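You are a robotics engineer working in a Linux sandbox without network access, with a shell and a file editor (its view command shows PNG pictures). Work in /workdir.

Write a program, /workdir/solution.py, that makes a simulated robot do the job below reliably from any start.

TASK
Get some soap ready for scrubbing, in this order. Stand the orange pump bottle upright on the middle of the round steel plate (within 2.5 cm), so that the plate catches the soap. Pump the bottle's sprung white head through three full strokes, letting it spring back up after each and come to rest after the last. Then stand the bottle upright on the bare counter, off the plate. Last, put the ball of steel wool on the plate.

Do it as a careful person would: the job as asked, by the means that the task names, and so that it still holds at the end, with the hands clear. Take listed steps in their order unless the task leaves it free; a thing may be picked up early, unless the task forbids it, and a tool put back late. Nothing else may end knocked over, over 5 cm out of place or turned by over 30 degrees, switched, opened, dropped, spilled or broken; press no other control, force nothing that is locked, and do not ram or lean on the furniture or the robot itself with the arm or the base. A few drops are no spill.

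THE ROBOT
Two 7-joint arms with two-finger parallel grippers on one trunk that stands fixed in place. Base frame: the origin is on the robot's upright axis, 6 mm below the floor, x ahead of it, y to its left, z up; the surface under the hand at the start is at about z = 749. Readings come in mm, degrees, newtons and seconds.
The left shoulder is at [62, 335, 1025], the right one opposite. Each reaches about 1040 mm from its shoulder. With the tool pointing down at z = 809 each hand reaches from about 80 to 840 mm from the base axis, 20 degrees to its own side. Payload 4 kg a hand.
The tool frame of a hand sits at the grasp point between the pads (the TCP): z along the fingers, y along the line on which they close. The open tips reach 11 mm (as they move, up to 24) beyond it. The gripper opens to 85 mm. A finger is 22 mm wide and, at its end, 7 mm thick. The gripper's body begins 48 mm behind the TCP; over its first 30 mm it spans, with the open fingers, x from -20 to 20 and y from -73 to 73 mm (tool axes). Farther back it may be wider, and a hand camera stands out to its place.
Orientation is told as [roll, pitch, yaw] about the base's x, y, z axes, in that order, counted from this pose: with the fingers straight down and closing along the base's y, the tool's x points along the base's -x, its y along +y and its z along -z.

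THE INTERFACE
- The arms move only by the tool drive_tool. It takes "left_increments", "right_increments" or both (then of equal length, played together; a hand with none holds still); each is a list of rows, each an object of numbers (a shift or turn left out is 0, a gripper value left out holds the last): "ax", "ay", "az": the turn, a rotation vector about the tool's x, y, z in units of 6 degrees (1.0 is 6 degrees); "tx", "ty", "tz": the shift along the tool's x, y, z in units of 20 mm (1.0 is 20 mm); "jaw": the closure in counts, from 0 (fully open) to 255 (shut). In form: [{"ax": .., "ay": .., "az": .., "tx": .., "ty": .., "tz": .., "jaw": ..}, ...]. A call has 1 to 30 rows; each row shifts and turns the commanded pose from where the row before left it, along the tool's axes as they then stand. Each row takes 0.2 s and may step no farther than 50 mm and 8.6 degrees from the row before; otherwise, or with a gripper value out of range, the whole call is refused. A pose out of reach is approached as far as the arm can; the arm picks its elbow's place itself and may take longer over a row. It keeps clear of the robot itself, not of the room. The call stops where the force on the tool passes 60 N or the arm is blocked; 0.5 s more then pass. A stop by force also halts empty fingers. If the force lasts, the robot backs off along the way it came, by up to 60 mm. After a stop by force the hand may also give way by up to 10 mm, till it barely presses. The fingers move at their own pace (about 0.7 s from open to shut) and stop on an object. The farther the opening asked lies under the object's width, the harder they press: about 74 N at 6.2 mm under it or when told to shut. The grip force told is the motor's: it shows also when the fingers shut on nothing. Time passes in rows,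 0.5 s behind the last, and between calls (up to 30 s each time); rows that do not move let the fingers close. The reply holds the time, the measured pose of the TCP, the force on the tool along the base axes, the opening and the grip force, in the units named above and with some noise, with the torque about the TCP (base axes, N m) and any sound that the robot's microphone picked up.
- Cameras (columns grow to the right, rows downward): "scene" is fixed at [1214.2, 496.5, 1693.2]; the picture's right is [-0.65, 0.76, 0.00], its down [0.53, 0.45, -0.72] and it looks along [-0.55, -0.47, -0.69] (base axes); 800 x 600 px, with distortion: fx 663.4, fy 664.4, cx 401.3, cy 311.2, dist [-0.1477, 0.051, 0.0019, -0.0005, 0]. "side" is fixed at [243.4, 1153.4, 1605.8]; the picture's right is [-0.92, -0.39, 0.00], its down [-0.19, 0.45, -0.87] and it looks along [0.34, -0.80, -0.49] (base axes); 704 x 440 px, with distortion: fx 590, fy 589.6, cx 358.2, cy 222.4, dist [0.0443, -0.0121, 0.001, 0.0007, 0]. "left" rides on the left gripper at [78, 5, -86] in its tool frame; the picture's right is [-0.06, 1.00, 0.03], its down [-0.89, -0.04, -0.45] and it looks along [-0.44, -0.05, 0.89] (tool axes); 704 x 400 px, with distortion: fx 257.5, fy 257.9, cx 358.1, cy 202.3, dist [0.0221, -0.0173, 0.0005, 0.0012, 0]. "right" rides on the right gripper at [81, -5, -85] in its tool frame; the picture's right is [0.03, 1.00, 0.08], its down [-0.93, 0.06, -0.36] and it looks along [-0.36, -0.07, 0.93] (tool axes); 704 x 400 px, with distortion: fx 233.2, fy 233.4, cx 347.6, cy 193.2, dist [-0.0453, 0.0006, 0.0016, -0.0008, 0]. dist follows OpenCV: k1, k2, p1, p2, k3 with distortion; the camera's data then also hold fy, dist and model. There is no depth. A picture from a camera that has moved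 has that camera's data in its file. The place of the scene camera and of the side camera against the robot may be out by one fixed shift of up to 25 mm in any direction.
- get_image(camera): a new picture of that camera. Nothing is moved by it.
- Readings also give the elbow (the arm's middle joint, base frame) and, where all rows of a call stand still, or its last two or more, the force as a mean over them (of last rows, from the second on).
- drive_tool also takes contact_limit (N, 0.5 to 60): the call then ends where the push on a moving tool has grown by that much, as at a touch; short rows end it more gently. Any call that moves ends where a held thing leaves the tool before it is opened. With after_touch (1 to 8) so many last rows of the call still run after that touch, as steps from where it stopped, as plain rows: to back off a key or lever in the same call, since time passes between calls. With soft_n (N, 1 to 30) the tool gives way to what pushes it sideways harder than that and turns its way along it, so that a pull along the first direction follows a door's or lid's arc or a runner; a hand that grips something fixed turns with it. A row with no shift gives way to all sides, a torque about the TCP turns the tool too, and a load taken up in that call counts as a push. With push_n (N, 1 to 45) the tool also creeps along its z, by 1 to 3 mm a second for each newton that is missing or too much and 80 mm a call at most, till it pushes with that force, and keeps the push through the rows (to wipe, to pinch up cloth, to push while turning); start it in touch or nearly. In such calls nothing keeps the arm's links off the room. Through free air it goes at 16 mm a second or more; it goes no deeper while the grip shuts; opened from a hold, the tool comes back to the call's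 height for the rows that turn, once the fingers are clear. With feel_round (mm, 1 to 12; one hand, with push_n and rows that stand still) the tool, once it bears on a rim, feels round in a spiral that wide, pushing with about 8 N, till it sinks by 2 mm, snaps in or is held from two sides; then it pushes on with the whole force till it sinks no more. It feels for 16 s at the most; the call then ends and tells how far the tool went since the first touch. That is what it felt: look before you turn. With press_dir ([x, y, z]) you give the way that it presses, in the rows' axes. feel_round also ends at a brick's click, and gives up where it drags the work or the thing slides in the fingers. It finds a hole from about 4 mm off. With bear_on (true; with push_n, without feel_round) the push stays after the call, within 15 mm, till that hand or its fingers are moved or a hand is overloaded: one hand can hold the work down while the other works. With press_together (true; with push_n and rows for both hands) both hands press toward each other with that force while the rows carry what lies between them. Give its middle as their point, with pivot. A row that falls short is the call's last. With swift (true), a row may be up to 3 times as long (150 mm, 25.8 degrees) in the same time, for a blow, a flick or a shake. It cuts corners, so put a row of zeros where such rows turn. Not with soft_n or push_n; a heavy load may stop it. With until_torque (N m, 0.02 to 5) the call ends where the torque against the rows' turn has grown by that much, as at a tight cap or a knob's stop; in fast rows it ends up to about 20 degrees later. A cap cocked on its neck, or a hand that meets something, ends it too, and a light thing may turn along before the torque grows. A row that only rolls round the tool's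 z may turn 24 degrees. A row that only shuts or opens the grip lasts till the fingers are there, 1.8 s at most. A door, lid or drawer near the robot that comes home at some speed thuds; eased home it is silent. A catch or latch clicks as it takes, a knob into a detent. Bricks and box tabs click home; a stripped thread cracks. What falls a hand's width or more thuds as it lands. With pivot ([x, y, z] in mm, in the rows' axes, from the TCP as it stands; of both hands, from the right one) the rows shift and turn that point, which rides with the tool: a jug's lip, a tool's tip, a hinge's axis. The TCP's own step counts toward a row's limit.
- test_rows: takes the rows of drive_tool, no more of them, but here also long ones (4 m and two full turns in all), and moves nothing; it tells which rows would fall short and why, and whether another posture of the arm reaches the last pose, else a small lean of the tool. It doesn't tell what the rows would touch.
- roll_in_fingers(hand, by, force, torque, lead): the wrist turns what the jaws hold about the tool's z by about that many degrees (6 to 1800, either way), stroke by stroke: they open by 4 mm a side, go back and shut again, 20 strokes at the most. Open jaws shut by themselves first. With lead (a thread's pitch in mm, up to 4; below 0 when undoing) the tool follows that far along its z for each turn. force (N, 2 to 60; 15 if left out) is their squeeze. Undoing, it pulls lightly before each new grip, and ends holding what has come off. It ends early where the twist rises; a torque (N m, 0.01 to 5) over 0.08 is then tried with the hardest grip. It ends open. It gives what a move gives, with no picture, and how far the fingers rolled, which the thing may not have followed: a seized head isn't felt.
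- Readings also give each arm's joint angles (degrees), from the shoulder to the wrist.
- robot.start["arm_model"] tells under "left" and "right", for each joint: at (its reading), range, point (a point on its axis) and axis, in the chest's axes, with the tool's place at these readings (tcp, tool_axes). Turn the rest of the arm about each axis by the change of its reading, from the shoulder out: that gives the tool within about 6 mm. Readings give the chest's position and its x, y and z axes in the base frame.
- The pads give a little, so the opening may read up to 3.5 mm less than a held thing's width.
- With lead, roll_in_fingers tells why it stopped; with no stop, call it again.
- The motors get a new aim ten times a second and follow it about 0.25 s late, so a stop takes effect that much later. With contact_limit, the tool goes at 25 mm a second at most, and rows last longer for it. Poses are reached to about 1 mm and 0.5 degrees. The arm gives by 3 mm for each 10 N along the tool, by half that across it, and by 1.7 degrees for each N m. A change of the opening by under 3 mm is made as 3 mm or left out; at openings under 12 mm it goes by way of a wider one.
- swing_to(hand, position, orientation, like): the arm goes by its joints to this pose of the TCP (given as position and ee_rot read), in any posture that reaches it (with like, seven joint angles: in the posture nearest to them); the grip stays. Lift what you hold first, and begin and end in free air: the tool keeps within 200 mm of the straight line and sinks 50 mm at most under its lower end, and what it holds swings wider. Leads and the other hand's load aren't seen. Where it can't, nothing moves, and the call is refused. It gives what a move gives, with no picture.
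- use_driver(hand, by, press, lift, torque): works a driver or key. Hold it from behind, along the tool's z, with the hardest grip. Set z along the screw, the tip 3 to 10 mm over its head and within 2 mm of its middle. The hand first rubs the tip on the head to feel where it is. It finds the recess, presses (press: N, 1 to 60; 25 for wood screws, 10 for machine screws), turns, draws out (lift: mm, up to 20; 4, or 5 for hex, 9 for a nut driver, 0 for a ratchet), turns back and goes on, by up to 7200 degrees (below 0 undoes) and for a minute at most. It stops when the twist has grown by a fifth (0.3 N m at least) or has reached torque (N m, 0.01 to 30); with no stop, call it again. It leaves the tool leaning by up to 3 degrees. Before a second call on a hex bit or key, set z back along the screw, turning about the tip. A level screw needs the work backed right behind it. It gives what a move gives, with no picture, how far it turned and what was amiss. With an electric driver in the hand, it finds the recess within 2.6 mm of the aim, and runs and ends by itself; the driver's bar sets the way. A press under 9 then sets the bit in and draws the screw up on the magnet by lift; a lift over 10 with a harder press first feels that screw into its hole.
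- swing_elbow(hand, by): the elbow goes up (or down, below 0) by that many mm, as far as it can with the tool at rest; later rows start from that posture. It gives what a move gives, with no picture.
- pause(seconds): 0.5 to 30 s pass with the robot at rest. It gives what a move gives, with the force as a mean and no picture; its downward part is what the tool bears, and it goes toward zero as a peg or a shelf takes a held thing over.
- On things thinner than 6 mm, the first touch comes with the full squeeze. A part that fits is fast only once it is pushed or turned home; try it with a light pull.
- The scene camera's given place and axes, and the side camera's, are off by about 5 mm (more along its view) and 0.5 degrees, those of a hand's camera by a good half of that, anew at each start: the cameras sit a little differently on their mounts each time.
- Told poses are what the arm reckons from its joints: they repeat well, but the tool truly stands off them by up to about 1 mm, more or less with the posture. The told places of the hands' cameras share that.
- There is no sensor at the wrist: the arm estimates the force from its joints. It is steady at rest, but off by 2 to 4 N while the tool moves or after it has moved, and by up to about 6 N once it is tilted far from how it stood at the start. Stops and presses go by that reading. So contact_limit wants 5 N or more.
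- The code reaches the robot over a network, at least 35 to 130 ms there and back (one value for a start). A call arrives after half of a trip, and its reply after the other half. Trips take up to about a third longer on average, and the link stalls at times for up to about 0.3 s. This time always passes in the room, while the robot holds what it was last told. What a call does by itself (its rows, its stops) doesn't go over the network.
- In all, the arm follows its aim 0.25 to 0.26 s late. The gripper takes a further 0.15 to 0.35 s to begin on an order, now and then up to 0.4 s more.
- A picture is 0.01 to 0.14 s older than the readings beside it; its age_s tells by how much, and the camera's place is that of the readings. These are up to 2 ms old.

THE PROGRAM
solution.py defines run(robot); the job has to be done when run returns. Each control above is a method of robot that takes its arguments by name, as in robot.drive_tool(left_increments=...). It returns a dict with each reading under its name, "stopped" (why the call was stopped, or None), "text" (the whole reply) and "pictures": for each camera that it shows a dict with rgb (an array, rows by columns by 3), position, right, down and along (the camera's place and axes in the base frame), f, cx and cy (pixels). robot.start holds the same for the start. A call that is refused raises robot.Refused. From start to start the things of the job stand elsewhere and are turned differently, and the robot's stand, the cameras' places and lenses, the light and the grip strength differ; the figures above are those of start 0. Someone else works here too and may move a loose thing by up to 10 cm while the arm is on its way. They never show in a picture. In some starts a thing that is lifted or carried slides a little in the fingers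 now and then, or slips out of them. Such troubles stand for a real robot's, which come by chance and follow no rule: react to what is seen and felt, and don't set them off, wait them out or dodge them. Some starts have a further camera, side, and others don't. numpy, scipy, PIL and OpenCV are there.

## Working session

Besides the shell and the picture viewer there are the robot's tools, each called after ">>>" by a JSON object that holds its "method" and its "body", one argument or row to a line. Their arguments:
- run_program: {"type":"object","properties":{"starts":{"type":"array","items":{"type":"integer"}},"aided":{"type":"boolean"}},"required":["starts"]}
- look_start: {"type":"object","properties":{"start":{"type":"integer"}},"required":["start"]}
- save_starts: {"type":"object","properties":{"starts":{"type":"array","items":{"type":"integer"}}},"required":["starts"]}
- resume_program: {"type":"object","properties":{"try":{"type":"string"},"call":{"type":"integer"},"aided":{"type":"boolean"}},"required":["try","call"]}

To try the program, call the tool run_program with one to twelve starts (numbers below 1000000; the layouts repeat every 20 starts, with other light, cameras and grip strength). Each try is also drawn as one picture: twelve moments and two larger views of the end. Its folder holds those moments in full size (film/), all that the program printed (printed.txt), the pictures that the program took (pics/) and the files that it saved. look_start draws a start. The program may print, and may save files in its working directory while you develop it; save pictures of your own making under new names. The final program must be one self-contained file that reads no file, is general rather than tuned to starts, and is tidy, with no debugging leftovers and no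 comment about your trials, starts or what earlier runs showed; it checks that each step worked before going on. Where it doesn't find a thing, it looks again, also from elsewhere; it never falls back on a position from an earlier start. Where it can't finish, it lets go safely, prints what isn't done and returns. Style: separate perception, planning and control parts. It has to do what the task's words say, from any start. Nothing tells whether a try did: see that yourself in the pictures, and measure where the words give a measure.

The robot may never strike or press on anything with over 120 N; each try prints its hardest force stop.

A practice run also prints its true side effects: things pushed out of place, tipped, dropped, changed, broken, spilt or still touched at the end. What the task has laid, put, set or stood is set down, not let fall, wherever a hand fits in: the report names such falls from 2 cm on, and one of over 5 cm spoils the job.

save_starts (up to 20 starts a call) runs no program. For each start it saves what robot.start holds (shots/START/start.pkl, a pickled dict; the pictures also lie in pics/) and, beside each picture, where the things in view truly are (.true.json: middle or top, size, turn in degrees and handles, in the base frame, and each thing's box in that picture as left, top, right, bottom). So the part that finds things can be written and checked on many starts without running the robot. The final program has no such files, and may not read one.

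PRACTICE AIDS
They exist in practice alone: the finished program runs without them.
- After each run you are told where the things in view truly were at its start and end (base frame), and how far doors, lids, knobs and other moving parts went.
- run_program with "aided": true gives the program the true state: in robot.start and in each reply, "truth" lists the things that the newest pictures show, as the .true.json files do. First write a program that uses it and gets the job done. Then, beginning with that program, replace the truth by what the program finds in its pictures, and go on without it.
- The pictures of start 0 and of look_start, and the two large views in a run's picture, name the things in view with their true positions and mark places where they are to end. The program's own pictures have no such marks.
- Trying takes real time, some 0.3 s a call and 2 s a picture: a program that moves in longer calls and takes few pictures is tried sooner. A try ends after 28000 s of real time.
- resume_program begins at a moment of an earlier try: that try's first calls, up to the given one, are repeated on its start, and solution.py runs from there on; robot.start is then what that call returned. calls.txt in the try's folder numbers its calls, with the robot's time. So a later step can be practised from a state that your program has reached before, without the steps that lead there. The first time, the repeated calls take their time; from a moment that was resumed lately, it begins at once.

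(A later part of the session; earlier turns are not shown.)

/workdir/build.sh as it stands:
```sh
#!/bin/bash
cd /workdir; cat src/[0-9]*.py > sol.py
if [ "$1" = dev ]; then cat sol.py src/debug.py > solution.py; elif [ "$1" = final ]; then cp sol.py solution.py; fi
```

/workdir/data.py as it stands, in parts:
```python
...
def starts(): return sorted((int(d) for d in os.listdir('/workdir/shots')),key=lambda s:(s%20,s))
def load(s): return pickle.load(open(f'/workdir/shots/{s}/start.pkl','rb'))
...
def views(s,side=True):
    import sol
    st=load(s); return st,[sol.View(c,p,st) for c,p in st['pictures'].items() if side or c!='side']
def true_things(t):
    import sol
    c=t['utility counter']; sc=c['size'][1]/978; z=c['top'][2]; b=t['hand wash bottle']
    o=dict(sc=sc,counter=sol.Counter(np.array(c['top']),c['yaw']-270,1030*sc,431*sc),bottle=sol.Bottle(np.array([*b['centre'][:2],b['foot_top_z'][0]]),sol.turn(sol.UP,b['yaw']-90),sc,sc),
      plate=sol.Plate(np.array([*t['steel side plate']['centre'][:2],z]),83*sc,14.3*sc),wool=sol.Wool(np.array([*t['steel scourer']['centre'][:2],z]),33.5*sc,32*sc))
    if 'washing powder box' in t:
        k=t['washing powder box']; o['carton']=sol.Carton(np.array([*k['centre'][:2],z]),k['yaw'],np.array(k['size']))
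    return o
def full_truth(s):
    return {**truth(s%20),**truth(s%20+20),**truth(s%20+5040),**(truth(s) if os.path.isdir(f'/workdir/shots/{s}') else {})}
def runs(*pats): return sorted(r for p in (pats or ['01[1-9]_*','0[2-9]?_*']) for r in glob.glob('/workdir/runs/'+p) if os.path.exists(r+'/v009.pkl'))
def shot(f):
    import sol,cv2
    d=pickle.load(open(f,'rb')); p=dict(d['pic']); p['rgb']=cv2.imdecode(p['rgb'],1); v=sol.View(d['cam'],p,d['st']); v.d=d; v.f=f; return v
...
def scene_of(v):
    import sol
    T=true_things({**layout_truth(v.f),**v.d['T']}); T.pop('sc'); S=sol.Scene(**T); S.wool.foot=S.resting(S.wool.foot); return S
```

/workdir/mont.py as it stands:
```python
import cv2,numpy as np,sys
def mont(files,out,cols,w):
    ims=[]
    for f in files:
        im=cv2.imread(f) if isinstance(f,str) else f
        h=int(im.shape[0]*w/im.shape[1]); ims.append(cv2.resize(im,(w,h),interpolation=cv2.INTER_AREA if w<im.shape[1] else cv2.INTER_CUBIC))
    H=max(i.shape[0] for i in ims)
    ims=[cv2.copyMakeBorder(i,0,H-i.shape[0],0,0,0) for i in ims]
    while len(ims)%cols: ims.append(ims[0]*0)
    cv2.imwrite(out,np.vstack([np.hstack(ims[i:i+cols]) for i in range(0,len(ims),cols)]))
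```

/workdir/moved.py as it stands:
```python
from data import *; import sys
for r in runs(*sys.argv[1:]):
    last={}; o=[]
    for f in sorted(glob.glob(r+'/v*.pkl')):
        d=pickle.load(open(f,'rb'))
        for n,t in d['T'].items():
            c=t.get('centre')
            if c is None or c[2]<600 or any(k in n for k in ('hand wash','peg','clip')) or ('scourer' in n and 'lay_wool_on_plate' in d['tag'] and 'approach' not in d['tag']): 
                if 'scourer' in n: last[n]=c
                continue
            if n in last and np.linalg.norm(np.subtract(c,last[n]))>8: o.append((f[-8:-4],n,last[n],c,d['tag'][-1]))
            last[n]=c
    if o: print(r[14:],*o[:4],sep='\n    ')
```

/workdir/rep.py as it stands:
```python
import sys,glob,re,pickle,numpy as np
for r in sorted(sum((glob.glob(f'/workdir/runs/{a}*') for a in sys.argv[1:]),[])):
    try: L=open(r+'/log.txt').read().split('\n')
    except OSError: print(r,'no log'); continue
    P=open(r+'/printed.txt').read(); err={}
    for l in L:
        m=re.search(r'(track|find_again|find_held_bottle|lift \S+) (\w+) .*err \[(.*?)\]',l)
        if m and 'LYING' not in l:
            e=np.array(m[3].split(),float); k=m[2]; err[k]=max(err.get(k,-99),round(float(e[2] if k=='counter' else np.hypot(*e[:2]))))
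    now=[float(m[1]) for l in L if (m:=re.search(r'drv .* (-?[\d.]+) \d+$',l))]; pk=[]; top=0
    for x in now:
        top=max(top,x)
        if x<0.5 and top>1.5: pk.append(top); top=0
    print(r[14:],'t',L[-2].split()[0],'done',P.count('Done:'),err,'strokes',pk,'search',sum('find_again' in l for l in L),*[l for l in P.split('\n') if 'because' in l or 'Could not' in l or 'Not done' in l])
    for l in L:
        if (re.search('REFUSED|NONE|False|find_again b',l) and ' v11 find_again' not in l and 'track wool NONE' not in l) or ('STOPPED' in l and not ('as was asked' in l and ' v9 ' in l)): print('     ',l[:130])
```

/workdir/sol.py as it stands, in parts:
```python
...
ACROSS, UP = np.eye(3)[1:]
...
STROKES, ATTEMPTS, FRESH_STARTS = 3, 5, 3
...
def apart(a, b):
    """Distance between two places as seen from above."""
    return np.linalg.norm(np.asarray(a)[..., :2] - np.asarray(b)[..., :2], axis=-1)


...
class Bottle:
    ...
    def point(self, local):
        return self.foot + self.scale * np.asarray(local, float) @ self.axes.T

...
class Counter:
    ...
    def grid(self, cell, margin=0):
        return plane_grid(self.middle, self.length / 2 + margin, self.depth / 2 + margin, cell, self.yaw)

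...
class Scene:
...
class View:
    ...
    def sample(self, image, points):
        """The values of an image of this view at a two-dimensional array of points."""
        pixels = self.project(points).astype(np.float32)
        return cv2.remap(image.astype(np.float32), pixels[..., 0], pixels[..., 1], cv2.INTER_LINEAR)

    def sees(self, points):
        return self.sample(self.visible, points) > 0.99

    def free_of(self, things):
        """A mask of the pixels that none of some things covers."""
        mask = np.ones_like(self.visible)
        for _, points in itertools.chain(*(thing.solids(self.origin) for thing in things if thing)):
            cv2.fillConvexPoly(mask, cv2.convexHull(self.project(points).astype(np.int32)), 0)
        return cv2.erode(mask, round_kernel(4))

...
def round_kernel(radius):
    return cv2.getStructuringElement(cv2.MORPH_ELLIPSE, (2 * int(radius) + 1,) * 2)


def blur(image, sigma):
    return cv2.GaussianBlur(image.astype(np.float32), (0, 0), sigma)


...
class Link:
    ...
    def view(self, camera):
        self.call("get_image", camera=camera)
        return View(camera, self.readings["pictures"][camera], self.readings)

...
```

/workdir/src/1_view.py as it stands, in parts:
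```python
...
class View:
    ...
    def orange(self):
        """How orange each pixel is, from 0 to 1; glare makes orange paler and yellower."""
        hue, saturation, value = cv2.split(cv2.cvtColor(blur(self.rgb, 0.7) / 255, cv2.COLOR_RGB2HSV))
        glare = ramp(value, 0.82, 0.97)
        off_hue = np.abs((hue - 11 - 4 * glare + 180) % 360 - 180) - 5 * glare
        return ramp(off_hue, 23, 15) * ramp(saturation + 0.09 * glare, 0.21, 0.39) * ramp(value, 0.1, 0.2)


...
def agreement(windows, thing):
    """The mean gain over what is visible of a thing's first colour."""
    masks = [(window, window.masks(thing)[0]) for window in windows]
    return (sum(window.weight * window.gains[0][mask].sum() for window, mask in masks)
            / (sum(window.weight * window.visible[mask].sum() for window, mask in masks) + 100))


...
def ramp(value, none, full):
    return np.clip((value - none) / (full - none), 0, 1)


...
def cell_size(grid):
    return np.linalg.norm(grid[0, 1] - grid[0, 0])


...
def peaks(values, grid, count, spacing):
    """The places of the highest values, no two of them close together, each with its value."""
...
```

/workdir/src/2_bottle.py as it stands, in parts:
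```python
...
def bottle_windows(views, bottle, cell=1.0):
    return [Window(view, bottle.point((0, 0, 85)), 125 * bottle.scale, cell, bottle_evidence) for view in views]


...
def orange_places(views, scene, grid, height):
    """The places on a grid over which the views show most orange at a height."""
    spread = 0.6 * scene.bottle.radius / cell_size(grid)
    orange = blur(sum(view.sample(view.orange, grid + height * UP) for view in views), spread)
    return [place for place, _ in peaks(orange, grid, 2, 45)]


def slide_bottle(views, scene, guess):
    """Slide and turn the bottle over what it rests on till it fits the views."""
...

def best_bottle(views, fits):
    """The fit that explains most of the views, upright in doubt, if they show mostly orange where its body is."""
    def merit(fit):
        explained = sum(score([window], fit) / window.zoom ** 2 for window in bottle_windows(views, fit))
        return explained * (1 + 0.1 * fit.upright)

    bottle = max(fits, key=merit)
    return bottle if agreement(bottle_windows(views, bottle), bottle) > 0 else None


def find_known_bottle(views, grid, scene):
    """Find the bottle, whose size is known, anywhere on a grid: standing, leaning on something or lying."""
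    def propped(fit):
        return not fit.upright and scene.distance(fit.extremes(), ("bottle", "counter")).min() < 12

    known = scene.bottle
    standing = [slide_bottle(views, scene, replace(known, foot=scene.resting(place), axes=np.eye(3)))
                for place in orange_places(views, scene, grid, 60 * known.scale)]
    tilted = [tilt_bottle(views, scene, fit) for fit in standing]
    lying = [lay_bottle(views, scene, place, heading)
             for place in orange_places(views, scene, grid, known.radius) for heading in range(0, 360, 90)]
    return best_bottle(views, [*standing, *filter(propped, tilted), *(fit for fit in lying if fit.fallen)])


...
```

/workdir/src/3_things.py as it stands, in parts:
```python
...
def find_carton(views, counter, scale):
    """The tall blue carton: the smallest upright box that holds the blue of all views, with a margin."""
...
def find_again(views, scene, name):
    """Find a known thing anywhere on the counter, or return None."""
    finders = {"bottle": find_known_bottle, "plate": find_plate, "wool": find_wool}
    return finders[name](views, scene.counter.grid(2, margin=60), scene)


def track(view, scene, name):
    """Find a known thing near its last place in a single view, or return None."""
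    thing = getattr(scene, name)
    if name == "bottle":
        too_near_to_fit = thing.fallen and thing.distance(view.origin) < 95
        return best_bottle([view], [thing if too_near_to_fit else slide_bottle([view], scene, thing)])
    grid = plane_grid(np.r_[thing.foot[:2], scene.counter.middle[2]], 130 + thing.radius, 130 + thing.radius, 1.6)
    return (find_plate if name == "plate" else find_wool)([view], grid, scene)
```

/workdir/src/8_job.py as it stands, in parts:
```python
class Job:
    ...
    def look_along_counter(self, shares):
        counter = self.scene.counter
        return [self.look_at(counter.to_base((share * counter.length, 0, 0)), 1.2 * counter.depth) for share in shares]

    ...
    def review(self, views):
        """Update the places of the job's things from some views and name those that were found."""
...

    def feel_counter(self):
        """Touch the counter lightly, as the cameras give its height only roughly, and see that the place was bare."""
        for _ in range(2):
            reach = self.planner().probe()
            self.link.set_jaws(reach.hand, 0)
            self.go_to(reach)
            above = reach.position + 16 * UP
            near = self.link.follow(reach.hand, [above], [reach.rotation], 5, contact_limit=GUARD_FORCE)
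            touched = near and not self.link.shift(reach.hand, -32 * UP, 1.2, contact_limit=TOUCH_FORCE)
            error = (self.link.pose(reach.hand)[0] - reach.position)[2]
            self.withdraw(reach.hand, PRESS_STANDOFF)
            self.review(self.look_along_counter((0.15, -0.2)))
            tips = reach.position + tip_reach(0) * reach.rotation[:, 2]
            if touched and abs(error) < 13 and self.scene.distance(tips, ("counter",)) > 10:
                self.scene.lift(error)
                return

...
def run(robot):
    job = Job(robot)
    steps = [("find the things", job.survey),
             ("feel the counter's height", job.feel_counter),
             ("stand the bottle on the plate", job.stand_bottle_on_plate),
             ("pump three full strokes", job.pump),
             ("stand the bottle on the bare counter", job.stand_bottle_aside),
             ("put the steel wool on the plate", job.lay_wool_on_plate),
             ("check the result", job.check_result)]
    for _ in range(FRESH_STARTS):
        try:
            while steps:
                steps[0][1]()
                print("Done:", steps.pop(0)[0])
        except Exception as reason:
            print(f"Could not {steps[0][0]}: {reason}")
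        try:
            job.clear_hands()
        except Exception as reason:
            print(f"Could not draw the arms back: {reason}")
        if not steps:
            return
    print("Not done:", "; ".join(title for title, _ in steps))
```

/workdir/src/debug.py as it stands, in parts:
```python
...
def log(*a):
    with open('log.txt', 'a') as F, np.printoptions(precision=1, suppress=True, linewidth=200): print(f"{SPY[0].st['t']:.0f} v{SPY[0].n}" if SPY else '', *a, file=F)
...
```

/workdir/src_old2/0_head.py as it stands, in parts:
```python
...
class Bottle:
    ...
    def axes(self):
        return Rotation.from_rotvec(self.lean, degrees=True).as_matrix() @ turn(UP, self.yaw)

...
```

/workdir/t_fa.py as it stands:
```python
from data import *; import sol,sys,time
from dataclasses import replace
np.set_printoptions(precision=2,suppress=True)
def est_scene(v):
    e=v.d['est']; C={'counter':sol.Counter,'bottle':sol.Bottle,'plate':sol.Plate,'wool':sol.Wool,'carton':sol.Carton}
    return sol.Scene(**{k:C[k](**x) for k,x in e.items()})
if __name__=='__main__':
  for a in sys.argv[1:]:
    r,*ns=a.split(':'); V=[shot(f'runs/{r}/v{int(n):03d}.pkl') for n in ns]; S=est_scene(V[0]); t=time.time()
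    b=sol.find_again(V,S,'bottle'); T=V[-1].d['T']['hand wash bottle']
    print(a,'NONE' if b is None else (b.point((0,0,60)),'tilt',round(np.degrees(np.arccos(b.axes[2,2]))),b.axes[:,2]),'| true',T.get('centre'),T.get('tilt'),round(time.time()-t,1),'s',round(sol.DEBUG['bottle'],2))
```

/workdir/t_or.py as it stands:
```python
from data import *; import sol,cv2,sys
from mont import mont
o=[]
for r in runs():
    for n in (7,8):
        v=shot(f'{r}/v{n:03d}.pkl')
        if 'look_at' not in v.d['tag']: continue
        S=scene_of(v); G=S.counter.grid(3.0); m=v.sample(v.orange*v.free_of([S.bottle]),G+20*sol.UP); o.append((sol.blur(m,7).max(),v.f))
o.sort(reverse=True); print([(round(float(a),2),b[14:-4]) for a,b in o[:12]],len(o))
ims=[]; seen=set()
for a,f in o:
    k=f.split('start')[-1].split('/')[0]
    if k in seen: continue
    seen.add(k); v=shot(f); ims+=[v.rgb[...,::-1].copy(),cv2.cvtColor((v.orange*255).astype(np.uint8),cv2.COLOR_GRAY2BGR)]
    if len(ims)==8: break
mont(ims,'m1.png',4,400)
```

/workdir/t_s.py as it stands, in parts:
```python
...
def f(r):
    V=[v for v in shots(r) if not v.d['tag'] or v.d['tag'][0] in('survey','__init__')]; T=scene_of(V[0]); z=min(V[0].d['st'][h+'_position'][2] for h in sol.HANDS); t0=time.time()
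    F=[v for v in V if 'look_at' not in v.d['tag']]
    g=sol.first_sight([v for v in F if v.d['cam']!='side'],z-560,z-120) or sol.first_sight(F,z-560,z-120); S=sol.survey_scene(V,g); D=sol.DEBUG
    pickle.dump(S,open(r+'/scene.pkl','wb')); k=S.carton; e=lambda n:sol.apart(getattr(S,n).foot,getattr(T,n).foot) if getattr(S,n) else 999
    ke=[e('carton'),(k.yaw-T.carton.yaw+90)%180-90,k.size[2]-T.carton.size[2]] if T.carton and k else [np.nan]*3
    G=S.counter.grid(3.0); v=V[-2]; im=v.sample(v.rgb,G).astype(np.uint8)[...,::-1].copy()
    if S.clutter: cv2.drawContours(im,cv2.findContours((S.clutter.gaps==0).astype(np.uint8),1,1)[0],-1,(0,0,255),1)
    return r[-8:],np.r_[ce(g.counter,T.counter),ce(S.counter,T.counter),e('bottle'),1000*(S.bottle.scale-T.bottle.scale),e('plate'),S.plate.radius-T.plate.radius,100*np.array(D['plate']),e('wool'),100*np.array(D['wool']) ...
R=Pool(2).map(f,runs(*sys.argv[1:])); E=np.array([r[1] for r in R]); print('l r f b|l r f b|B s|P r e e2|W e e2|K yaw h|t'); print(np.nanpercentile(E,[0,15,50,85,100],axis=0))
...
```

View /workdir/m1.png

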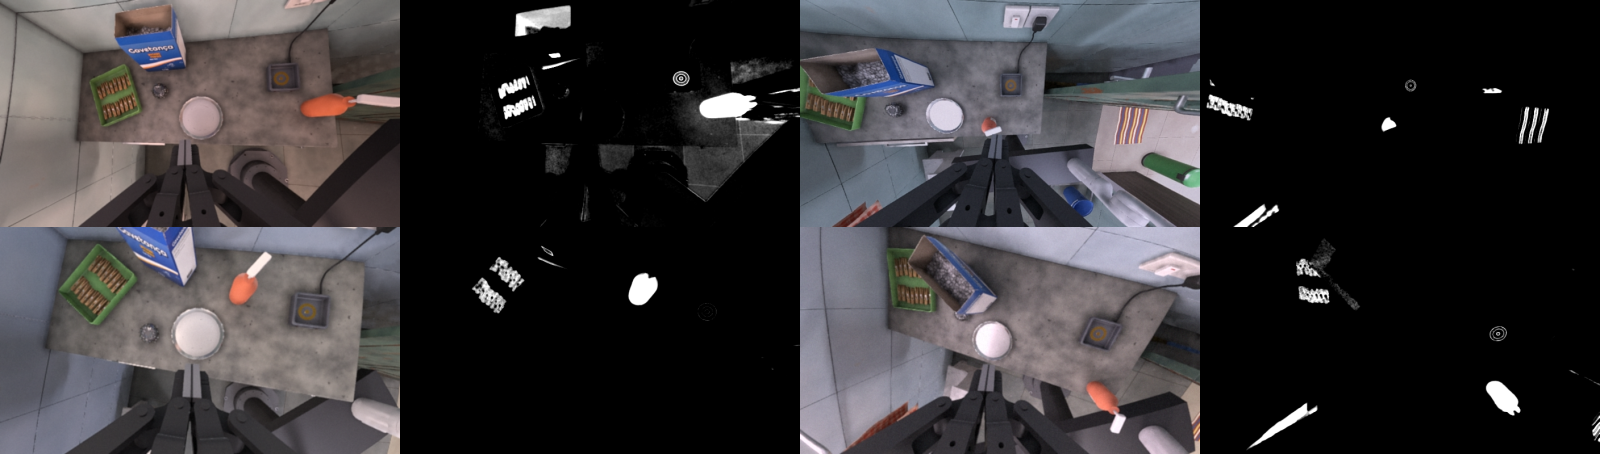

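```bash
cd /workdir; cat > t_cast.py <<'EOF'
from data import *; import sol,cv2,sys
np.set_printoptions(precision=2,suppress=True,linewidth=200)
o=[];seen=set()
def add(v,S,name):
    G=S.counter.grid(8.0); ok=v.sees(G)
    if ok.sum()<500: return
    L=np.log(sol.blur(v.rgb,1.5)+2); ch=lambda x:np.c_[x[:,0]-x[:,1],x[:,1]-x[:,2]]
    c=np.median(ch(v.sample(L,G)[ok]),axis=0); a=np.median(ch(L[::4,::4].reshape(-1,3)),axis=0)
    m=(v.free_of([S.bottle])==0)&(cv2.erode(v.orange,np.ones((5,5)))>0.5)
    b=np.median(ch(L[m]),axis=0) if m.sum()>50 else [np.nan]*2
    f=np.median(ch(L[cv2.dilate(v.visible,sol.round_kernel(18))==0]),axis=0) if v.on_hand else [np.nan]*2
    o.append((np.r_[c,a,f,b],name))
for r in runs():
    for n in (7,8,9):
        v=shot(f'{r}/v{n:03d}.pkl'); k=(r.split('start')[-1],v.d['cam'])
        if 'look_at' in v.d['tag'] and k not in seen: seen.add(k); add(v,scene_of(v),k)
for s in starts():
    st,V=views(s); T=true_things(full_truth(s)); T.pop('sc'); S=sol.Scene(**T)
    for v,c in zip(V,st['pictures']):
        if (str(s),c) not in seen: add(v,S,(s,c))
A=np.array([a for a,_ in o]); print(len(A),'counter rg gb | all | fingers | bottle'); print(np.nanpercentile(A,[0,2,16,50,84,98,100],axis=0))
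for i in np.argsort(-A[:,0]-A[:,1])[:8]: print(o[i][1],A[i])
ok=np.isfinite(A).all(1); print(np.corrcoef(A[ok].T)[:2]); print('resid all',np.std(A[ok,:2]-A[ok,2:4],axis=0),'fingers',np.std(A[ok,:2]-A[ok,4:6],axis=0),'bottle-c',np.std(A[ok,6:]-A[ok,:2],axis=0),np.std(A[ok,6:],axis=0))
EOF
OMP_NUM_THREADS=1 python3 t_cast.py
```

```text
257 counter rg gb | all | fingers | bottle
[[-0.16 -0.11 -0.23 -0.15 -0.19 -0.2   0.3   0.03]
 [-0.13 -0.08 -0.18 -0.12 -0.17 -0.15  0.4   0.07]
 [-0.08 -0.04 -0.1  -0.06 -0.11 -0.09  0.48  0.17]
 [-0.03  0.02 -0.05 -0.   -0.05 -0.04  0.56  0.26]
 [ 0.02  0.07  0.01  0.04  0.02  0.01  0.63  0.36]
 [ 0.09  0.11  0.07  0.09  0.09  0.07  0.71  0.45]
 [ 0.16  0.13  0.15  0.13  0.16  0.09  0.76  0.52]]
(5056, 'right') [0.14 0.12 0.07 0.12 0.09 0.08 0.69 0.23]
('3019', 'left') [ 0.16  0.05  0.15  0.04  0.16 -0.03  0.76  0.39]
(3, 'right') [0.03 0.13 0.02 0.13 0.03 0.09 0.58 0.37]
(5041, 'left') [ 0.1   0.06  0.08  0.04  0.08 -0.02  0.61  0.25]
(5053, 'side') [0.04 0.11 0.04 0.07  nan  nan 0.73 0.34]
(39, 'left') [0.11 0.04 0.1  0.02 0.13 0.01 0.57 0.18]
(10, 'scene') [0.07 0.07 0.06 0.06  nan  nan 0.7  0.33]
(22, 'right') [0.06 0.07 0.02 0.05 0.05 0.04 0.57 0.34]
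[[ 1.    0.01  0.92  0.03  0.94  0.04  0.59 -0.06]
 [ 0.01  1.    0.04  0.88  0.06  0.91 -0.01  0.58]]
resid all [0.03 0.03] fingers [0.02 0.02] bottle-c [0.06 0.08] [0.08 0.09]
```

```bash
cd /workdir && cat > ed.py <<'EOF'
def ed(p,*pairs):
    p='/workdir/'+p; s=open(p).read()
    for a,b in pairs:
        assert s.count(a)==1,(p,s.count(a),a)
        s=s.replace(a,b)
    open(p,'w').write(s)
EOF
python3 - <<'EOF'
from ed import ed
ed('src/1_view.py',
('''        """How orange each pixel is, from 0 to 1; glare makes orange paler and yellower."""
''','''        """How orange each pixel is, from 0 to 1. Glare makes orange paler and yellower; a warm cast tints all grey."""
'''),
('''        return ramp(off_hue, 23, 15) * ramp(saturation + 0.09 * glare, 0.21, 0.39) * ramp(value, 0.1, 0.2)
''','''        cast = np.clip(1 - np.median((self.rgb[..., 2] + 1.0) / (self.rgb[..., 0] + 1.0)), 0, 0.25)
        saturation += 0.09 * glare - 0.8 * cast * (1 - glare)
        return ramp(off_hue, 23, 15) * ramp(saturation, 0.21, 0.39) * ramp(value, 0.1, 0.2)
'''))
ed('src/2_bottle.py',
('''    spread = 0.6 * scene.bottle.radius / cell_size(grid)
    orange = blur(sum(view.sample(view.orange, grid + height * UP) for view in views), spread)
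    return [place for place, _ in peaks(orange, grid, 2, 45)]
''','''    level, spread = grid + height * UP, 0.6 * scene.bottle.radius / cell_size(grid)
    orange = sum(view.sample(view.orange, level) for view in views) / (sum(view.sees(level) for view in views) + 0.3)
    return [place for place, _ in peaks(blur(orange, spread), grid, 3, 55)]
'''),
('''def best_bottle(views, fits):
    """The fit that explains most of the views, upright in doubt, if they show mostly orange where its body is."""
''','''def best_bottle(views, fits, enough):
    """Of the fits whose body is orange enough, the one that explains most of the views, upright in doubt; or None."""
'''),
('''    bottle = max(fits, key=merit)
    return bottle if agreement(bottle_windows(views, bottle), bottle) > 0 else None
''','''    return max((fit for fit in fits if agreement(bottle_windows(views, fit), fit) > enough), key=merit, default=None)
'''),
('''                for place in orange_places(views, scene, grid, 60 * known.scale)]
''','''                for place in [known.foot, *orange_places(views, scene, grid, 60 * known.scale)]]
'''),
('''*(fit for fit in lying if fit.fallen)])''','''*(fit for fit in lying if fit.fallen)], 0.28)'''))
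ed('src/3_things.py',('''else slide_bottle([view], scene, thing)])''','''else slide_bottle([view], scene, thing)], 0.0)'''))
ed('src/8_job.py',
('''    def feel_counter(self):''','''    def look_again(self):
        """After a setback, check the places of all things that have been found."""
        scene = self.scene
        if scene is not None and scene.clutter is not None:
            views = self.look_along_counter((0.36, 0.05, -0.26))
            scene.carton = find_carton(views, scene.counter, scene.bottle.scale) or scene.carton
            self.review(views)

    def feel_counter(self):'''),
('''    for _ in range(FRESH_STARTS):
        try:
            while steps:''','''    for setbacks in range(FRESH_STARTS):
        try:
            if setbacks:
                job.look_again()
            while steps:'''))
EOF
./build.sh dev
cat > t_rev2.py <<'EOF'
# all review/search view pairs of all runs: find the bottle; also with the bottle's pixels blanked (false alarms)
from t_fa import *
from multiprocessing import Pool
import cv2
def f(r):
    o=[]; fs=[x for x in sorted(glob.glob(r+'/v*.pkl')) if {'search','feel_counter'}&set(pickle.load(open(x,'rb'))['tag'])][:8]
    for a,b in zip(fs[::2],fs[1::2]):
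        V=[shot(a),shot(b)]; S=est_scene(V[0]); T=V[1].d['T']; t=T['hand wash bottle']
        B=sol.find_again(V,S,'bottle'); q=lambda B:round(100*sol.agreement(sol.bottle_windows(V,B),B)) if B else -1
        row=[a[14:-4],t['tilt'],*((round(np.degrees(np.arccos(min(1,B.axes[2,2])))),round(sol.apart(B.point((0,0,60)),t['centre']))) if B else (999,999)),q(B)]
        if B and a==fs[0]:
            for v in V: v.orange=v.orange*cv2.erode(v.free_of([B]),sol.round_kernel(8))
            row.append(q(sol.find_again(V,S,'bottle')))
        o.append(row)
    return o
R=sum(Pool(2).map(f,runs(*(sys.argv[1:] or ['01[4-9]_*','0[2-9]?_*']))),[]); print(len(R),'pairs; q',sorted(r[4] for r in R)[:10])
for r in R:
    if abs(r[1]-r[2])>5 or r[3]>10 or r[5:]>[-1]: print(r)
EOF
time OMP_NUM_THREADS=1 python3 t_rev2.py
```

```text
94 pairs; q [-1, 49, 56, 58, 59, 59, 64, 64, 64, 65]
['017_start5/v038', 68, 46, 216, 96]
['018_start1/v029', 0, 999, 999, -1]
real	8m8.815s
user	13m30.387s
sys	0m9.184s
```

```bash
cd /workdir; cat t_f.py; sed -i "s/; D=sol.DEBUG//; s/100\*np.array(D\['plate'\])/0,0/; s/100\*np.array(D\['wool'\])/0,0/" t_s.py; sed -i "s/,round(sol.DEBUG\['bottle'\],2)//" t_fa.py; time OMP_NUM_THREADS=1 python3 t_s.py '01[348]_*' '02[35]_*'
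```

```text
from data import *; import sol,time,sys
from multiprocessing import Pool
np.set_printoptions(precision=0,suppress=True,linewidth=200)
def ce(c,tc): m=tc.to_local(c.middle); return [m[0]-(c.length-tc.length)/2,m[0]+(c.length-tc.length)/2,m[1]-(c.depth-tc.depth)/2,m[1]+(c.depth-tc.depth)/2]
def f(r):
    if isinstance(r,int): st,V=views(r); T=true_things(full_truth(r)); T.pop('sc'); T=sol.Scene(**T)
    else: V=[v for v in shots(r)[:9] if not v.d['tag'] or v.d['tag'][-1] in('get_bearings','__init__')]; T=scene_of(V[0]); st=V[0].d['st']
    z=min(st[h+'_position'][2] for h in sol.HANDS); t0=time.time()
    g=sol.first_sight([v for v in V if v.rgb.shape[0]!=440],z-560,z-120)
    return str(r)[-11:],np.r_[sol.apart(g.bottle.foot,T.bottle.foot),(g.bottle.foot-T.bottle.foot)[2],1000*(g.bottle.scale-T.bottle.scale),ce(g.counter,T.counter),time.time()-t0] if g else np.full(8,np.nan)
R=Pool(2).map(f,runs(*sys.argv[1:])+(starts() if len(sys.argv)<2 else [])); E=np.array([r[1] for r in R]); print('xy z s l r f b t'); print(np.nanpercentile(E,[0,10,50,90,100],axis=0))
print('none',[n for n,e in R if np.isnan(e[0])])
for n,e in R:
    if np.abs(e[[0,1,4,5,6]]).max()>50: print(n,e)
l r f b|l r f b|B s|P r e e2|W e e2|K yaw h|t
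[[-36. -11. -14. -22. -25.  -7.  -8.  -7.   0. -45.   1.  -5.   0.   0.   0.   0.   0.   1.  -2. -14.   5.]
 [-16.  -4.  -4.  -1. -17.  -4.  -4.   2.   1. -19.   2.   1.   0.   0.   2.   0.   0.   4.  -0.   1.   6.]
 [ -3.   2.   1.   5. -12.   1.   2.   5.   2.   0.   3.   2.   0.   0.   3.   0.   0.   6.   1.   8.   7.]
 [  9.   5.   7.  13.  -4.   3.   7.   9.   4.   9.   5.   2.   0.   0.   5.   0.   0.   9.   6.  13.   8.]
 [ 34.   9.  11.  18.   4.   7.   9.  13.   6.  44.   8.   3.   0.   0.   9.   0.   0. 307.  12.  26.  10.]]
4_start1 [-3.  3.  3. -1. -9.  2.  1.  8.  1.  4.  1.  3.  0.  0.  2.  0.  0. 14.  7.  4.  8.]
_start18 [  2.   3.   4.   9. -13.   2.   2.   7.   1.   1.   2.   2.   0.   0.   3.   0.   0. 307.  12.  12.   6.]
8_start1 [-3.  3.  2. -1. -9.  2.  1.  7.  1.  5.  2.  3.  0.  0.  3.  0.  0. 16.  8.  4.  8.]
real	2m26.946s
user	3m42.371s
sys	0m15.645s
```

```bash
cd /workdir && time OMP_NUM_THREADS=1 python3 t_f.py
```

```text
xy z s l r f b t
[[  0. -46. -58. -36. -11. -21. -28.   1.]
 [  2.  -9. -26. -20.  -5. -11. -12.   1.]
 [  3.  -3.  -0.  -3.   2.   0.   6.   1.]
 [  6.   3.  18.  19.   7.   8.  14.   2.]
 [ 37.   8.  76.  73.  35.  12.  36.   3.]]
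none ['9', '5049']
real	1m52.957s
user	3m34.053s
sys	0m5.915s
```

>>> {"method": "run_program", "body": {
  "starts": [3019,5056,5041,39,415,417,418,402],
  "aided": true
}}

```text
start 3019: the program ran to its end; ended at 272 s after 185 calls; force stops 0; side effects: none; picture: runs/026_start3019/film.png
truly, at the start (base frame, mm): hand wash bottle middle [360.0, -343.0, 758.0], turned -62.0 degrees; steel side plate middle [641.0, -61.0, 704.0], turned -70.0 degrees; hand wash pump middle [342.0, -352.0, 849.0], slid to -0.0 (shut 0.0, open 15.0); utility counter top [752.0, -109.0, 697.0], turned 131.0 degrees; steel scourer middle [842.0, -36.0, 714.0]; lantern charging cradle plug middle [570.0, -546.0, 855.0], turned -139.0 degrees; lantern charger wall switch middle [623.0, -493.0, 859.0], turned to -11.0 degrees (shut -11.0, open 11.0); yard door bolt middle [260.0, -570.0, 945.0], slid to 0.0 (shut 0.0, open 47.0); lantern charging cradle cord middle [553.0, -512.0, 735.0]; lantern charging cradle middle [505.0, -369.0, 711.0], turned -139.0 degrees; checked towel middle [574.0, 490.0, 954.0], its own corners [[670.0, 399.0, 826.0], [503.0, 596.0, 818.0], [473.0, 575.0, 824.0], [648.0, 388.0, 818.0]], 9% lying open
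truly, at the end (base frame, mm): hand wash bottle middle [675.0, -262.0, 758.0], turned -62.0 degrees; steel side plate middle [641.0, -60.0, 704.0], turned -70.0 degrees; hand wash pump middle [657.0, -271.0, 849.0], slid to -0.0 (shut 0.0, open 15.0); utility counter top [752.0, -109.0, 697.0], turned 131.0 degrees; steel scourer middle [642.0, -61.0, 717.0]; yard door bolt middle [260.0, -570.0, 945.0], slid to 0.0 (shut 0.0, open 47.0)
truly, parts that move: hand wash pump slides from 0 (shut) to 15 (open) mm: -0 at the start, -0 to 15 on the way, -0 at the end; lantern charger wall switch turns from -11 (shut) to 11 (open) degrees: -11 at the start, -11 to -11 on the way, -11 at the end; yard door bolt slides from 0 (shut) to 47 (open) mm: 0 at the start, 0 to 0 on the way, 0 at the end; laundry cupboard door turns from 0 (shut) to 105 (open) degrees: 0 at the start, 0 to 0 on the way, 0 at the end; top utility drawer slides from 0 (shut) to 300 (open) mm: 0 at the start, 0 to 0 on the way, 0 at the end
Done: find the things
Done: feel the counter's height
Done: stand the bottle on the plate
Done: pump three full strokes
Done: stand the bottle on the bare counter
Done: put the steel wool on the plate
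Done: check the result

start 5056: the program ran to its end; ended at 231 s after 155 calls; force stops 0; side effects: none; picture: runs/026_start5056/film.png
truly, at the start (base frame, mm): hand wash bottle middle [613.0, -155.0, 830.0], turned -114.0 degrees; steel side plate middle [739.0, -57.0, 777.0], turned 130.0 degrees; hand wash pump middle [594.0, -146.0, 919.0], slid to -0.0 (shut 0.0, open 15.0); utility counter top [807.0, -10.0, 769.0], turned 136.0 degrees; steel scourer middle [883.0, 152.0, 786.0]; yard door bolt middle [370.0, -515.0, 1041.0], slid to 0.0 (shut 0.0, open 46.0); lantern charging cradle plug middle [673.0, -459.0, 942.0], turned -134.0 degrees; lantern charger wall switch middle [720.0, -401.0, 946.0], turned to -11.0 degrees (shut -11.0, open 11.0); lantern charging cradle middle [591.0, -291.0, 784.0], turned -134.0 degrees; lantern charging cradle cord middle [652.0, -424.0, 815.0]
truly, at the end (base frame, mm): hand wash bottle middle [732.0, -222.0, 830.0], turned -62.0 degrees; steel side plate middle [739.0, -56.0, 777.0], turned 130.0 degrees; hand wash pump middle [714.0, -232.0, 919.0], slid to -0.0 (shut 0.0, open 15.0); utility counter top [807.0, -10.0, 769.0], turned 136.0 degrees; steel scourer middle [740.0, -56.0, 789.0]; yard door bolt middle [370.0, -515.0, 1041.0], slid to 0.0 (shut 0.0, open 46.0)
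truly, parts that move: hand wash pump slides from 0 (shut) to 15 (open) mm: -0 at the start, -0 to 14.9 on the way, -0 at the end; yard door bolt slides from 0 (shut) to 46 (open) mm: 0 at the start, 0 to 0 on the way, 0 at the end; lantern charger wall switch turns from -11 (shut) to 11 (open) degrees: -11 at the start, -11 to -11 on the way, -11 at the end; top utility drawer slides from 0 (shut) to 297 (open) mm: 45.5 at the start, 45.5 to 45.5 on the way, 45.5 at the end
Done: find the things
Done: feel the counter's height
Done: stand the bottle on the plate
Done: pump three full strokes
Done: stand the bottle on the bare counter
Done: put the steel wool on the plate
Done: check the result

start 5041: the program ran to its end; ended at 246 s after 150 calls; force stops 0; side effects: none; picture: runs/026_start5041/film.png
truly, at the start (base frame, mm): hand wash bottle middle [548.0, -170.0, 835.0], turned -112.0 degrees; steel side plate middle [758.0, -307.0, 775.0], turned 79.0 degrees; hand wash pump middle [526.0, -161.0, 937.0], slid to -0.0 (shut 0.0, open 17.0); utility counter top [781.0, -74.0, 767.0], turned 133.0 degrees; steel scourer middle [902.0, 30.0, 785.0]; lantern charger wall switch middle [654.0, -512.0, 942.0], turned to -11.0 degrees (shut -11.0, open 11.0); lantern charging cradle plug middle [596.0, -574.0, 938.0], turned -137.0 degrees; lantern charging cradle middle [515.0, -378.0, 781.0], turned -137.0 degrees; lantern charging cradle cord middle [574.0, -538.0, 806.0]
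truly, at the end (base frame, mm): hand wash bottle middle [514.0, -177.0, 835.0], turned -87.0 degrees; steel side plate middle [758.0, -307.0, 775.0], turned 79.0 degrees; hand wash pump middle [491.0, -178.0, 937.0], slid to -0.0 (shut 0.0, open 17.0); utility counter top [781.0, -74.0, 767.0], turned 133.0 degrees; steel scourer middle [756.0, -304.0, 789.0]; yard door bolt middle [247.0, -615.0, 1036.0], slid to 0.0 (shut 0.0, open 53.0)
truly, parts that move: hand wash pump slides from 0 (shut) to 17 (open) mm: -0 at the start, -0 to 16.9 on the way, -0 at the end; lantern charger wall switch turns from -11 (shut) to 11 (open) degrees: -11 at the start, -11 to -11 on the way, -11 at the end; yard door bolt slides from 0 (shut) to 53 (open) mm: 0 at the start, 0 to 0 on the way, 0 at the end; top utility drawer slides from 0 (shut) to 338 (open) mm: 0 at the start, 0 to 0 on the way, 0 at the end
Done: find the things
Done: feel the counter's height
Done: stand the bottle on the plate
Done: pump three full strokes
Done: stand the bottle on the bare counter
Done: put the steel wool on the plate
Done: check the result

start 39: the program ran to its end; ended at 235 s after 149 calls; force stops 0; side effects: none; picture: runs/026_start39/film.png
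truly, at the start (base frame, mm): hand wash bottle middle [360.0, -343.0, 758.0], turned -62.0 degrees; steel side plate middle [641.0, -61.0, 704.0], turned -70.0 degrees; hand wash pump middle [342.0, -352.0, 849.0], slid to -0.0 (shut 0.0, open 15.0); utility counter top [752.0, -109.0, 697.0], turned 131.0 degrees; steel scourer middle [842.0, -36.0, 714.0]; lantern charging cradle plug middle [570.0, -546.0, 855.0], turned -139.0 degrees; lantern charger wall switch middle [623.0, -493.0, 859.0], turned to -11.0 degrees (shut -11.0, open 11.0); yard door bolt middle [260.0, -570.0, 945.0], slid to 0.0 (shut 0.0, open 47.0); lantern charging cradle cord middle [553.0, -512.0, 735.0]; lantern charging cradle middle [505.0, -369.0, 711.0], turned -139.0 degrees
truly, at the end (base frame, mm): hand wash bottle middle [676.0, -259.0, 758.0], turned 13.0 degrees; steel side plate middle [641.0, -60.0, 704.0], turned -70.0 degrees; hand wash pump middle [681.0, -279.0, 849.0], slid to -0.0 (shut 0.0, open 15.0); utility counter top [752.0, -109.0, 697.0], turned 131.0 degrees; steel scourer middle [639.0, -60.0, 717.0]; yard door bolt middle [260.0, -570.0, 945.0], slid to 0.0 (shut 0.0, open 47.0)
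truly, parts that move: hand wash pump slides from 0 (shut) to 15 (open) mm: -0 at the start, -0 to 15 on the way, -0 at the end; lantern charger wall switch turns from -11 (shut) to 11 (open) degrees: -11 at the start, -11 to -11 on the way, -11 at the end; yard door bolt slides from 0 (shut) to 47 (open) mm: 0 at the start, 0 to 0 on the way, 0 at the end; top utility drawer slides from 0 (shut) to 300 (open) mm: 0 at the start, 0 to 0 on the way, 0 at the end
Done: find the things
Done: feel the counter's height
Done: stand the bottle on the plate
Done: pump three full strokes
Done: stand the bottle on the bare counter
Done: put the steel wool on the plate
Done: check the result

start 415: the program ran to its end; ended at 286 s after 170 calls; force stops 0; side effects: none; picture: runs/026_start415/film.png
truly, at the start (base frame, mm): hand wash bottle middle [692.0, -136.0, 720.0], turned 128.0 degrees; steel side plate middle [655.0, 81.0, 667.0], turned 4.0 degrees; hand wash pump middle [707.0, -124.0, 809.0], slid to -0.0 (shut 0.0, open 15.0); utility counter top [775.0, 43.0, 660.0], turned 135.0 degrees; steel scourer middle [783.0, 263.0, 676.0]; checked towel middle [550.0, 615.0, 900.0], its own corners [[652.0, 534.0, 774.0], [471.0, 713.0, 766.0], [443.0, 689.0, 772.0], [631.0, 522.0, 766.0]], 10% lying open; lantern charger wall switch middle [682.0, -344.0, 814.0], turned to -11.0 degrees (shut -11.0, open 11.0); lantern charging cradle plug middle [634.0, -400.0, 810.0], turned -135.0 degrees; lantern charging cradle middle [556.0, -233.0, 673.0], turned -135.0 degrees; yard door bolt middle [332.0, -451.0, 895.0], slid to 0.0 (shut 0.0, open 46.0); lantern charging cradle cord middle [614.0, -370.0, 695.0]; washing powder box middle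 [871.0, 82.0, 761.0], turned -123.0 degrees
truly, at the end (base frame, mm): hand wash bottle middle [496.0, -101.0, 720.0], turned 127.0 degrees; steel side plate middle [609.0, 26.0, 667.0], turned 4.0 degrees; hand wash pump middle [512.0, -89.0, 809.0], slid to -0.0 (shut 0.0, open 15.0); utility counter top [775.0, 43.0, 660.0], turned 135.0 degrees; steel scourer middle [608.0, 28.0, 680.0]; yard door bolt middle [332.0, -451.0, 895.0], slid to 0.0 (shut 0.0, open 46.0)
truly, parts that move: hand wash pump slides from 0 (shut) to 15 (open) mm: -0 at the start, -0 to 14.8 on the way, -0 at the end; lantern charger wall switch turns from -11 (shut) to 11 (open) degrees: -11 at the start, -11 to -11 on the way, -11 at the end; yard door bolt slides from 0 (shut) to 46 (open) mm: 0 at the start, 0 to 0 on the way, 0 at the end; laundry cupboard door turns from 0 (shut) to 105 (open) degrees: 0 at the start, 0 to 0 on the way, 0 at the end; top utility drawer slides from 0 (shut) to 295 (open) mm: 0 at the start, 0 to 0 on the way, 0 at the end; middle utility drawer slides from 0 (shut) to 295 (open) mm: 0 at the start, 0 to 0 on the way, 0 at the end
Done: find the things
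Done: feel the counter's height
Done: stand the bottle on the plate
Done: pump three full strokes
Done: stand the bottle on the bare counter
Done: put the steel wool on the plate
Done: check the result

start 417: the program ran to its end; ended at 304 s after 190 calls; force stops 0; side effects: none; picture: runs/026_start417/film.png
truly, at the start (base frame, mm): hand wash bottle middle [498.0, -177.0, 839.0], turned 24.0 degrees; steel side plate middle [649.0, 81.0, 779.0], turned -136.0 degrees; hand wash pump middle [507.0, -198.0, 941.0], slid to -0.0 (shut 0.0, open 17.0); utility counter top [811.0, 67.0, 771.0], turned 142.0 degrees; steel scourer middle [765.0, 302.0, 789.0]; yard door bolt middle [369.0, -548.0, 1048.0], slid to 0.0 (shut 0.0, open 53.0); lantern charging cradle middle [596.0, -273.0, 786.0], turned -128.0 degrees; lantern charging cradle plug middle [706.0, -453.0, 947.0], turned -128.0 degrees; lantern charger wall switch middle [753.0, -383.0, 951.0], turned to -11.0 degrees (shut -11.0, open 11.0)
truly, at the end (base frame, mm): hand wash bottle middle [492.0, -133.0, 839.0], turned 48.0 degrees; steel side plate middle [596.0, 20.0, 779.0], turned -137.0 degrees; hand wash pump middle [510.0, -149.0, 941.0], slid to -0.0 (shut 0.0, open 17.0); utility counter top [811.0, 67.0, 771.0], turned 142.0 degrees; steel scourer middle [596.0, 24.0, 793.0]; yard door bolt middle [369.0, -548.0, 1048.0], slid to 0.0 (shut 0.0, open 53.0)
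truly, parts that move: hand wash pump slides from 0 (shut) to 17 (open) mm: -0 at the start, -0 to 16.9 on the way, -0 at the end; yard door bolt slides from 0 (shut) to 53 (open) mm: 0 at the start, 0 to 0 on the way, 0 at the end; lantern charger wall switch turns from -11 (shut) to 11 (open) degrees: -11 at the start, -11 to -11 on the way, -11 at the end; laundry cupboard door turns from 0 (shut) to 105 (open) degrees: 0 at the start, 0 to 0 on the way, 0 at the end; top utility drawer slides from 0 (shut) to 337 (open) mm: 45.8 at the start, 45.8 to 45.8 on the way, 45.8 at the end
Done: find the things
Done: feel the counter's height
Done: stand the bottle on the plate
Done: pump three full strokes
Done: stand the bottle on the bare counter
Done: put the steel wool on the plate
Done: check the result

start 418: the program ran to its end; ended at 280 s after 177 calls; force stops 0; side effects: none; picture: runs/026_start418/film.png
truly, at the start (base frame, mm): hand wash bottle middle [515.0, -134.0, 812.0], turned 175.0 degrees; steel side plate middle [713.0, -220.0, 759.0], turned 128.0 degrees; hand wash pump middle [516.0, -113.0, 902.0], slid to -0.0 (shut 0.0, open 15.0); utility counter top [766.0, -103.0, 752.0], turned 132.0 degrees; steel scourer middle [798.0, -31.0, 768.0]; yard door bolt middle [287.0, -572.0, 1019.0], slid to 0.0 (shut 0.0, open 47.0); lantern charging cradle plug middle [595.0, -541.0, 922.0], turned -138.0 degrees; lantern charger wall switch middle [647.0, -487.0, 926.0], turned to -11.0 degrees (shut -11.0, open 11.0); lantern charging cradle middle [527.0, -367.0, 766.0], turned -138.0 degrees; lantern charging cradle cord middle [576.0, -505.0, 795.0]; checked towel middle [578.0, 487.0, 1040.0], its own corners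 [[675.0, 398.0, 914.0], [506.0, 590.0, 906.0], [476.0, 571.0, 909.0], [654.0, 388.0, 904.0]], 10% lying open
truly, at the end (base frame, mm): hand wash bottle middle [420.0, -259.0, 812.0], turned 149.0 degrees; steel side plate middle [714.0, -220.0, 759.0], turned 128.0 degrees; hand wash pump middle [430.0, -241.0, 902.0], slid to -0.0 (shut 0.0, open 15.0); utility counter top [766.0, -103.0, 752.0], turned 132.0 degrees; steel scourer middle [720.0, -221.0, 772.0]; yard door bolt middle [287.0, -572.0, 1019.0], slid to 0.0 (shut 0.0, open 47.0); lantern charging cradle plug middle [595.0, -541.0, 922.0], turned -138.0 degrees; lantern charger wall switch middle [647.0, -487.0, 926.0], turned to -11.0 degrees (shut -11.0, open 11.0)
truly, parts that move: hand wash pump slides from 0 (shut) to 15 (open) mm: -0 at the start, -0 to 14.9 on the way, -0 at the end; yard door bolt slides from 0 (shut) to 47 (open) mm: 0 at the start, 0 to 0 on the way, 0 at the end; lantern charger wall switch turns from -11 (shut) to 11 (open) degrees: -11 at the start, -11 to -11 on the way, -11 at the end; top utility drawer slides from 0 (shut) to 298 (open) mm: 0 at the start, 0 to 0 on the way, 0 at the end; middle utility drawer slides from 0 (shut) to 298 (open) mm: 48.8 at the start, 48.8 to 48.8 on the way, 48.8 at the end
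Done: find the things
Done: feel the counter's height
Done: stand the bottle on the plate
Done: pump three full strokes
Done: stand the bottle on the bare counter
Done: put the steel wool on the plate
Done: check the result

start 402: the program ran to its end; ended at 254 s after 176 calls; force stops 0; side effects: none; picture: runs/026_start402/film.png
truly, at the start (base frame, mm): hand wash bottle middle [702.0, -131.0, 927.0], turned 15.0 degrees; steel side plate middle [662.0, 74.0, 867.0], turned -132.0 degrees; hand wash pump middle [708.0, -154.0, 1028.0], slid to -0.0 (shut 0.0, open 17.0); utility counter top [751.0, 42.0, 859.0], turned 139.0 degrees; steel scourer middle [759.0, 225.0, 877.0]; lantern charging cradle middle [524.0, -287.0, 875.0], turned -131.0 degrees; yard door bolt middle [287.0, -552.0, 1162.0], slid to 0.0 (shut 0.0, open 52.0); lantern charger wall switch middle [675.0, -404.0, 1057.0], turned to -11.0 degrees (shut -11.0, open 11.0); lantern charging cradle plug middle [625.0, -472.0, 1052.0], turned -131.0 degrees
truly, at the end (base frame, mm): hand wash bottle middle [586.0, -93.0, 927.0], turned 14.0 degrees; steel side plate middle [663.0, 73.0, 867.0], turned -132.0 degrees; hand wash pump middle [592.0, -115.0, 1028.0], slid to -0.0 (shut 0.0, open 17.0); utility counter top [751.0, 42.0, 859.0], turned 139.0 degrees; steel scourer middle [663.0, 74.0, 881.0]; yard door bolt middle [287.0, -552.0, 1162.0], slid to 0.0 (shut 0.0, open 52.0)
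truly, parts that move: hand wash pump slides from 0 (shut) to 17 (open) mm: -0 at the start, -0 to 16.8 on the way, -0 at the end; yard door bolt slides from 0 (shut) to 52 (open) mm: 0 at the start, 0 to 0 on the way, 0 at the end; lantern charger wall switch turns from -11 (shut) to 11 (open) degrees: -11 at the start, -11 to -11 on the way, -11 at the end; top utility drawer slides from 0 (shut) to 336 (open) mm: 0 at the start, 0 to 0 on the way, 0 at the end
Done: find the things
Done: feel the counter's height
Done: stand the bottle on the plate
Done: pump three full strokes
Done: stand the bottle on the bare counter
Done: put the steel wool on the plate
Done: check the result
```

```bash
cd /workdir; python3 rep.py 026; OMP_NUM_THREADS=1 python3 moved.py '026_*'
```

```text
026_start3019 t 266 done 7 {'bottle': 5, 'plate': 4, 'wool': 4, 'counter': 0} strokes [15.0, 15.0, 15.0] search 3
026_start39 t 226 done 7 {'bottle': 2, 'plate': 4, 'wool': 2, 'counter': 0} strokes [15.0, 15.0, 15.0] search 3
      180 v25 STOPPED drive_tool stopped in row 21 (right hand): the force on the tool changed by as much as was asked; the commanded po
026_start402 t 250 done 7 {'bottle': 6, 'plate': 6, 'wool': 5, 'counter': -1} strokes [16.8, 16.8, 16.8] search 3
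      205 v25 track plate NONE q 10 (0.0s)
026_start415 t 280 done 7 {'bottle': 7, 'plate': 7, 'wool': 8, 'counter': 0} strokes [14.8, 14.8, 14.8] search 6
      75 v11 STOPPED drive_tool stopped in row 16 (left hand): the force on the tool changed by as much as was asked; the commanded pose
      84 v13 find_again bottle [ 696.6 -141.7  659.3] 38 err [ 4.6 -5.7 -0.7] 0 q 21 (4.2s)
      122 v17 STOPPED drive_tool stopped in row 21 (right hand): the force on the tool changed by as much as was asked; the commanded po
026_start417 t 300 done 7 {'bottle': 5, 'plate': 6, 'wool': 3, 'counter': 0} strokes [16.9, 16.9, 16.9] search 6
      70 v11 STOPPED drive_tool stopped in row 15 (right hand): the force on the tool changed by as much as was asked; the commanded pos
      82 v13 find_again bottle [ 495.8 -175.5  768.1] -65 err [-2.2  1.5 -2.9] 1 q 55 (4.6s)
026_start418 t 274 done 7 {'bottle': 4, 'plate': 8, 'wool': 3, 'counter': 0} strokes [14.9, 14.9, 14.9] search 3
026_start5041 t 242 done 7 {'bottle': 6, 'plate': 13, 'wool': 6, 'counter': 0} strokes [16.9, 16.9, 16.9] search 3
026_start5056 t 227 done 7 {'bottle': 6, 'plate': 4, 'wool': 3, 'counter': 0} strokes [14.9, 14.9, 14.9] search 3
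      184 v25 STOPPED drive_tool stopped in row 21 (right hand): the force on the tool changed by as much as was asked; the commanded po
026_start415
    ('v010', 'steel side plate', [655.0, 81.0, 667.0], [609.0, 26.0, 667.0], 'look_at')
026_start417
    ('v010', 'steel side plate', [649.0, 81.0, 779.0], [595.0, 21.0, 779.0], 'look_at')
```

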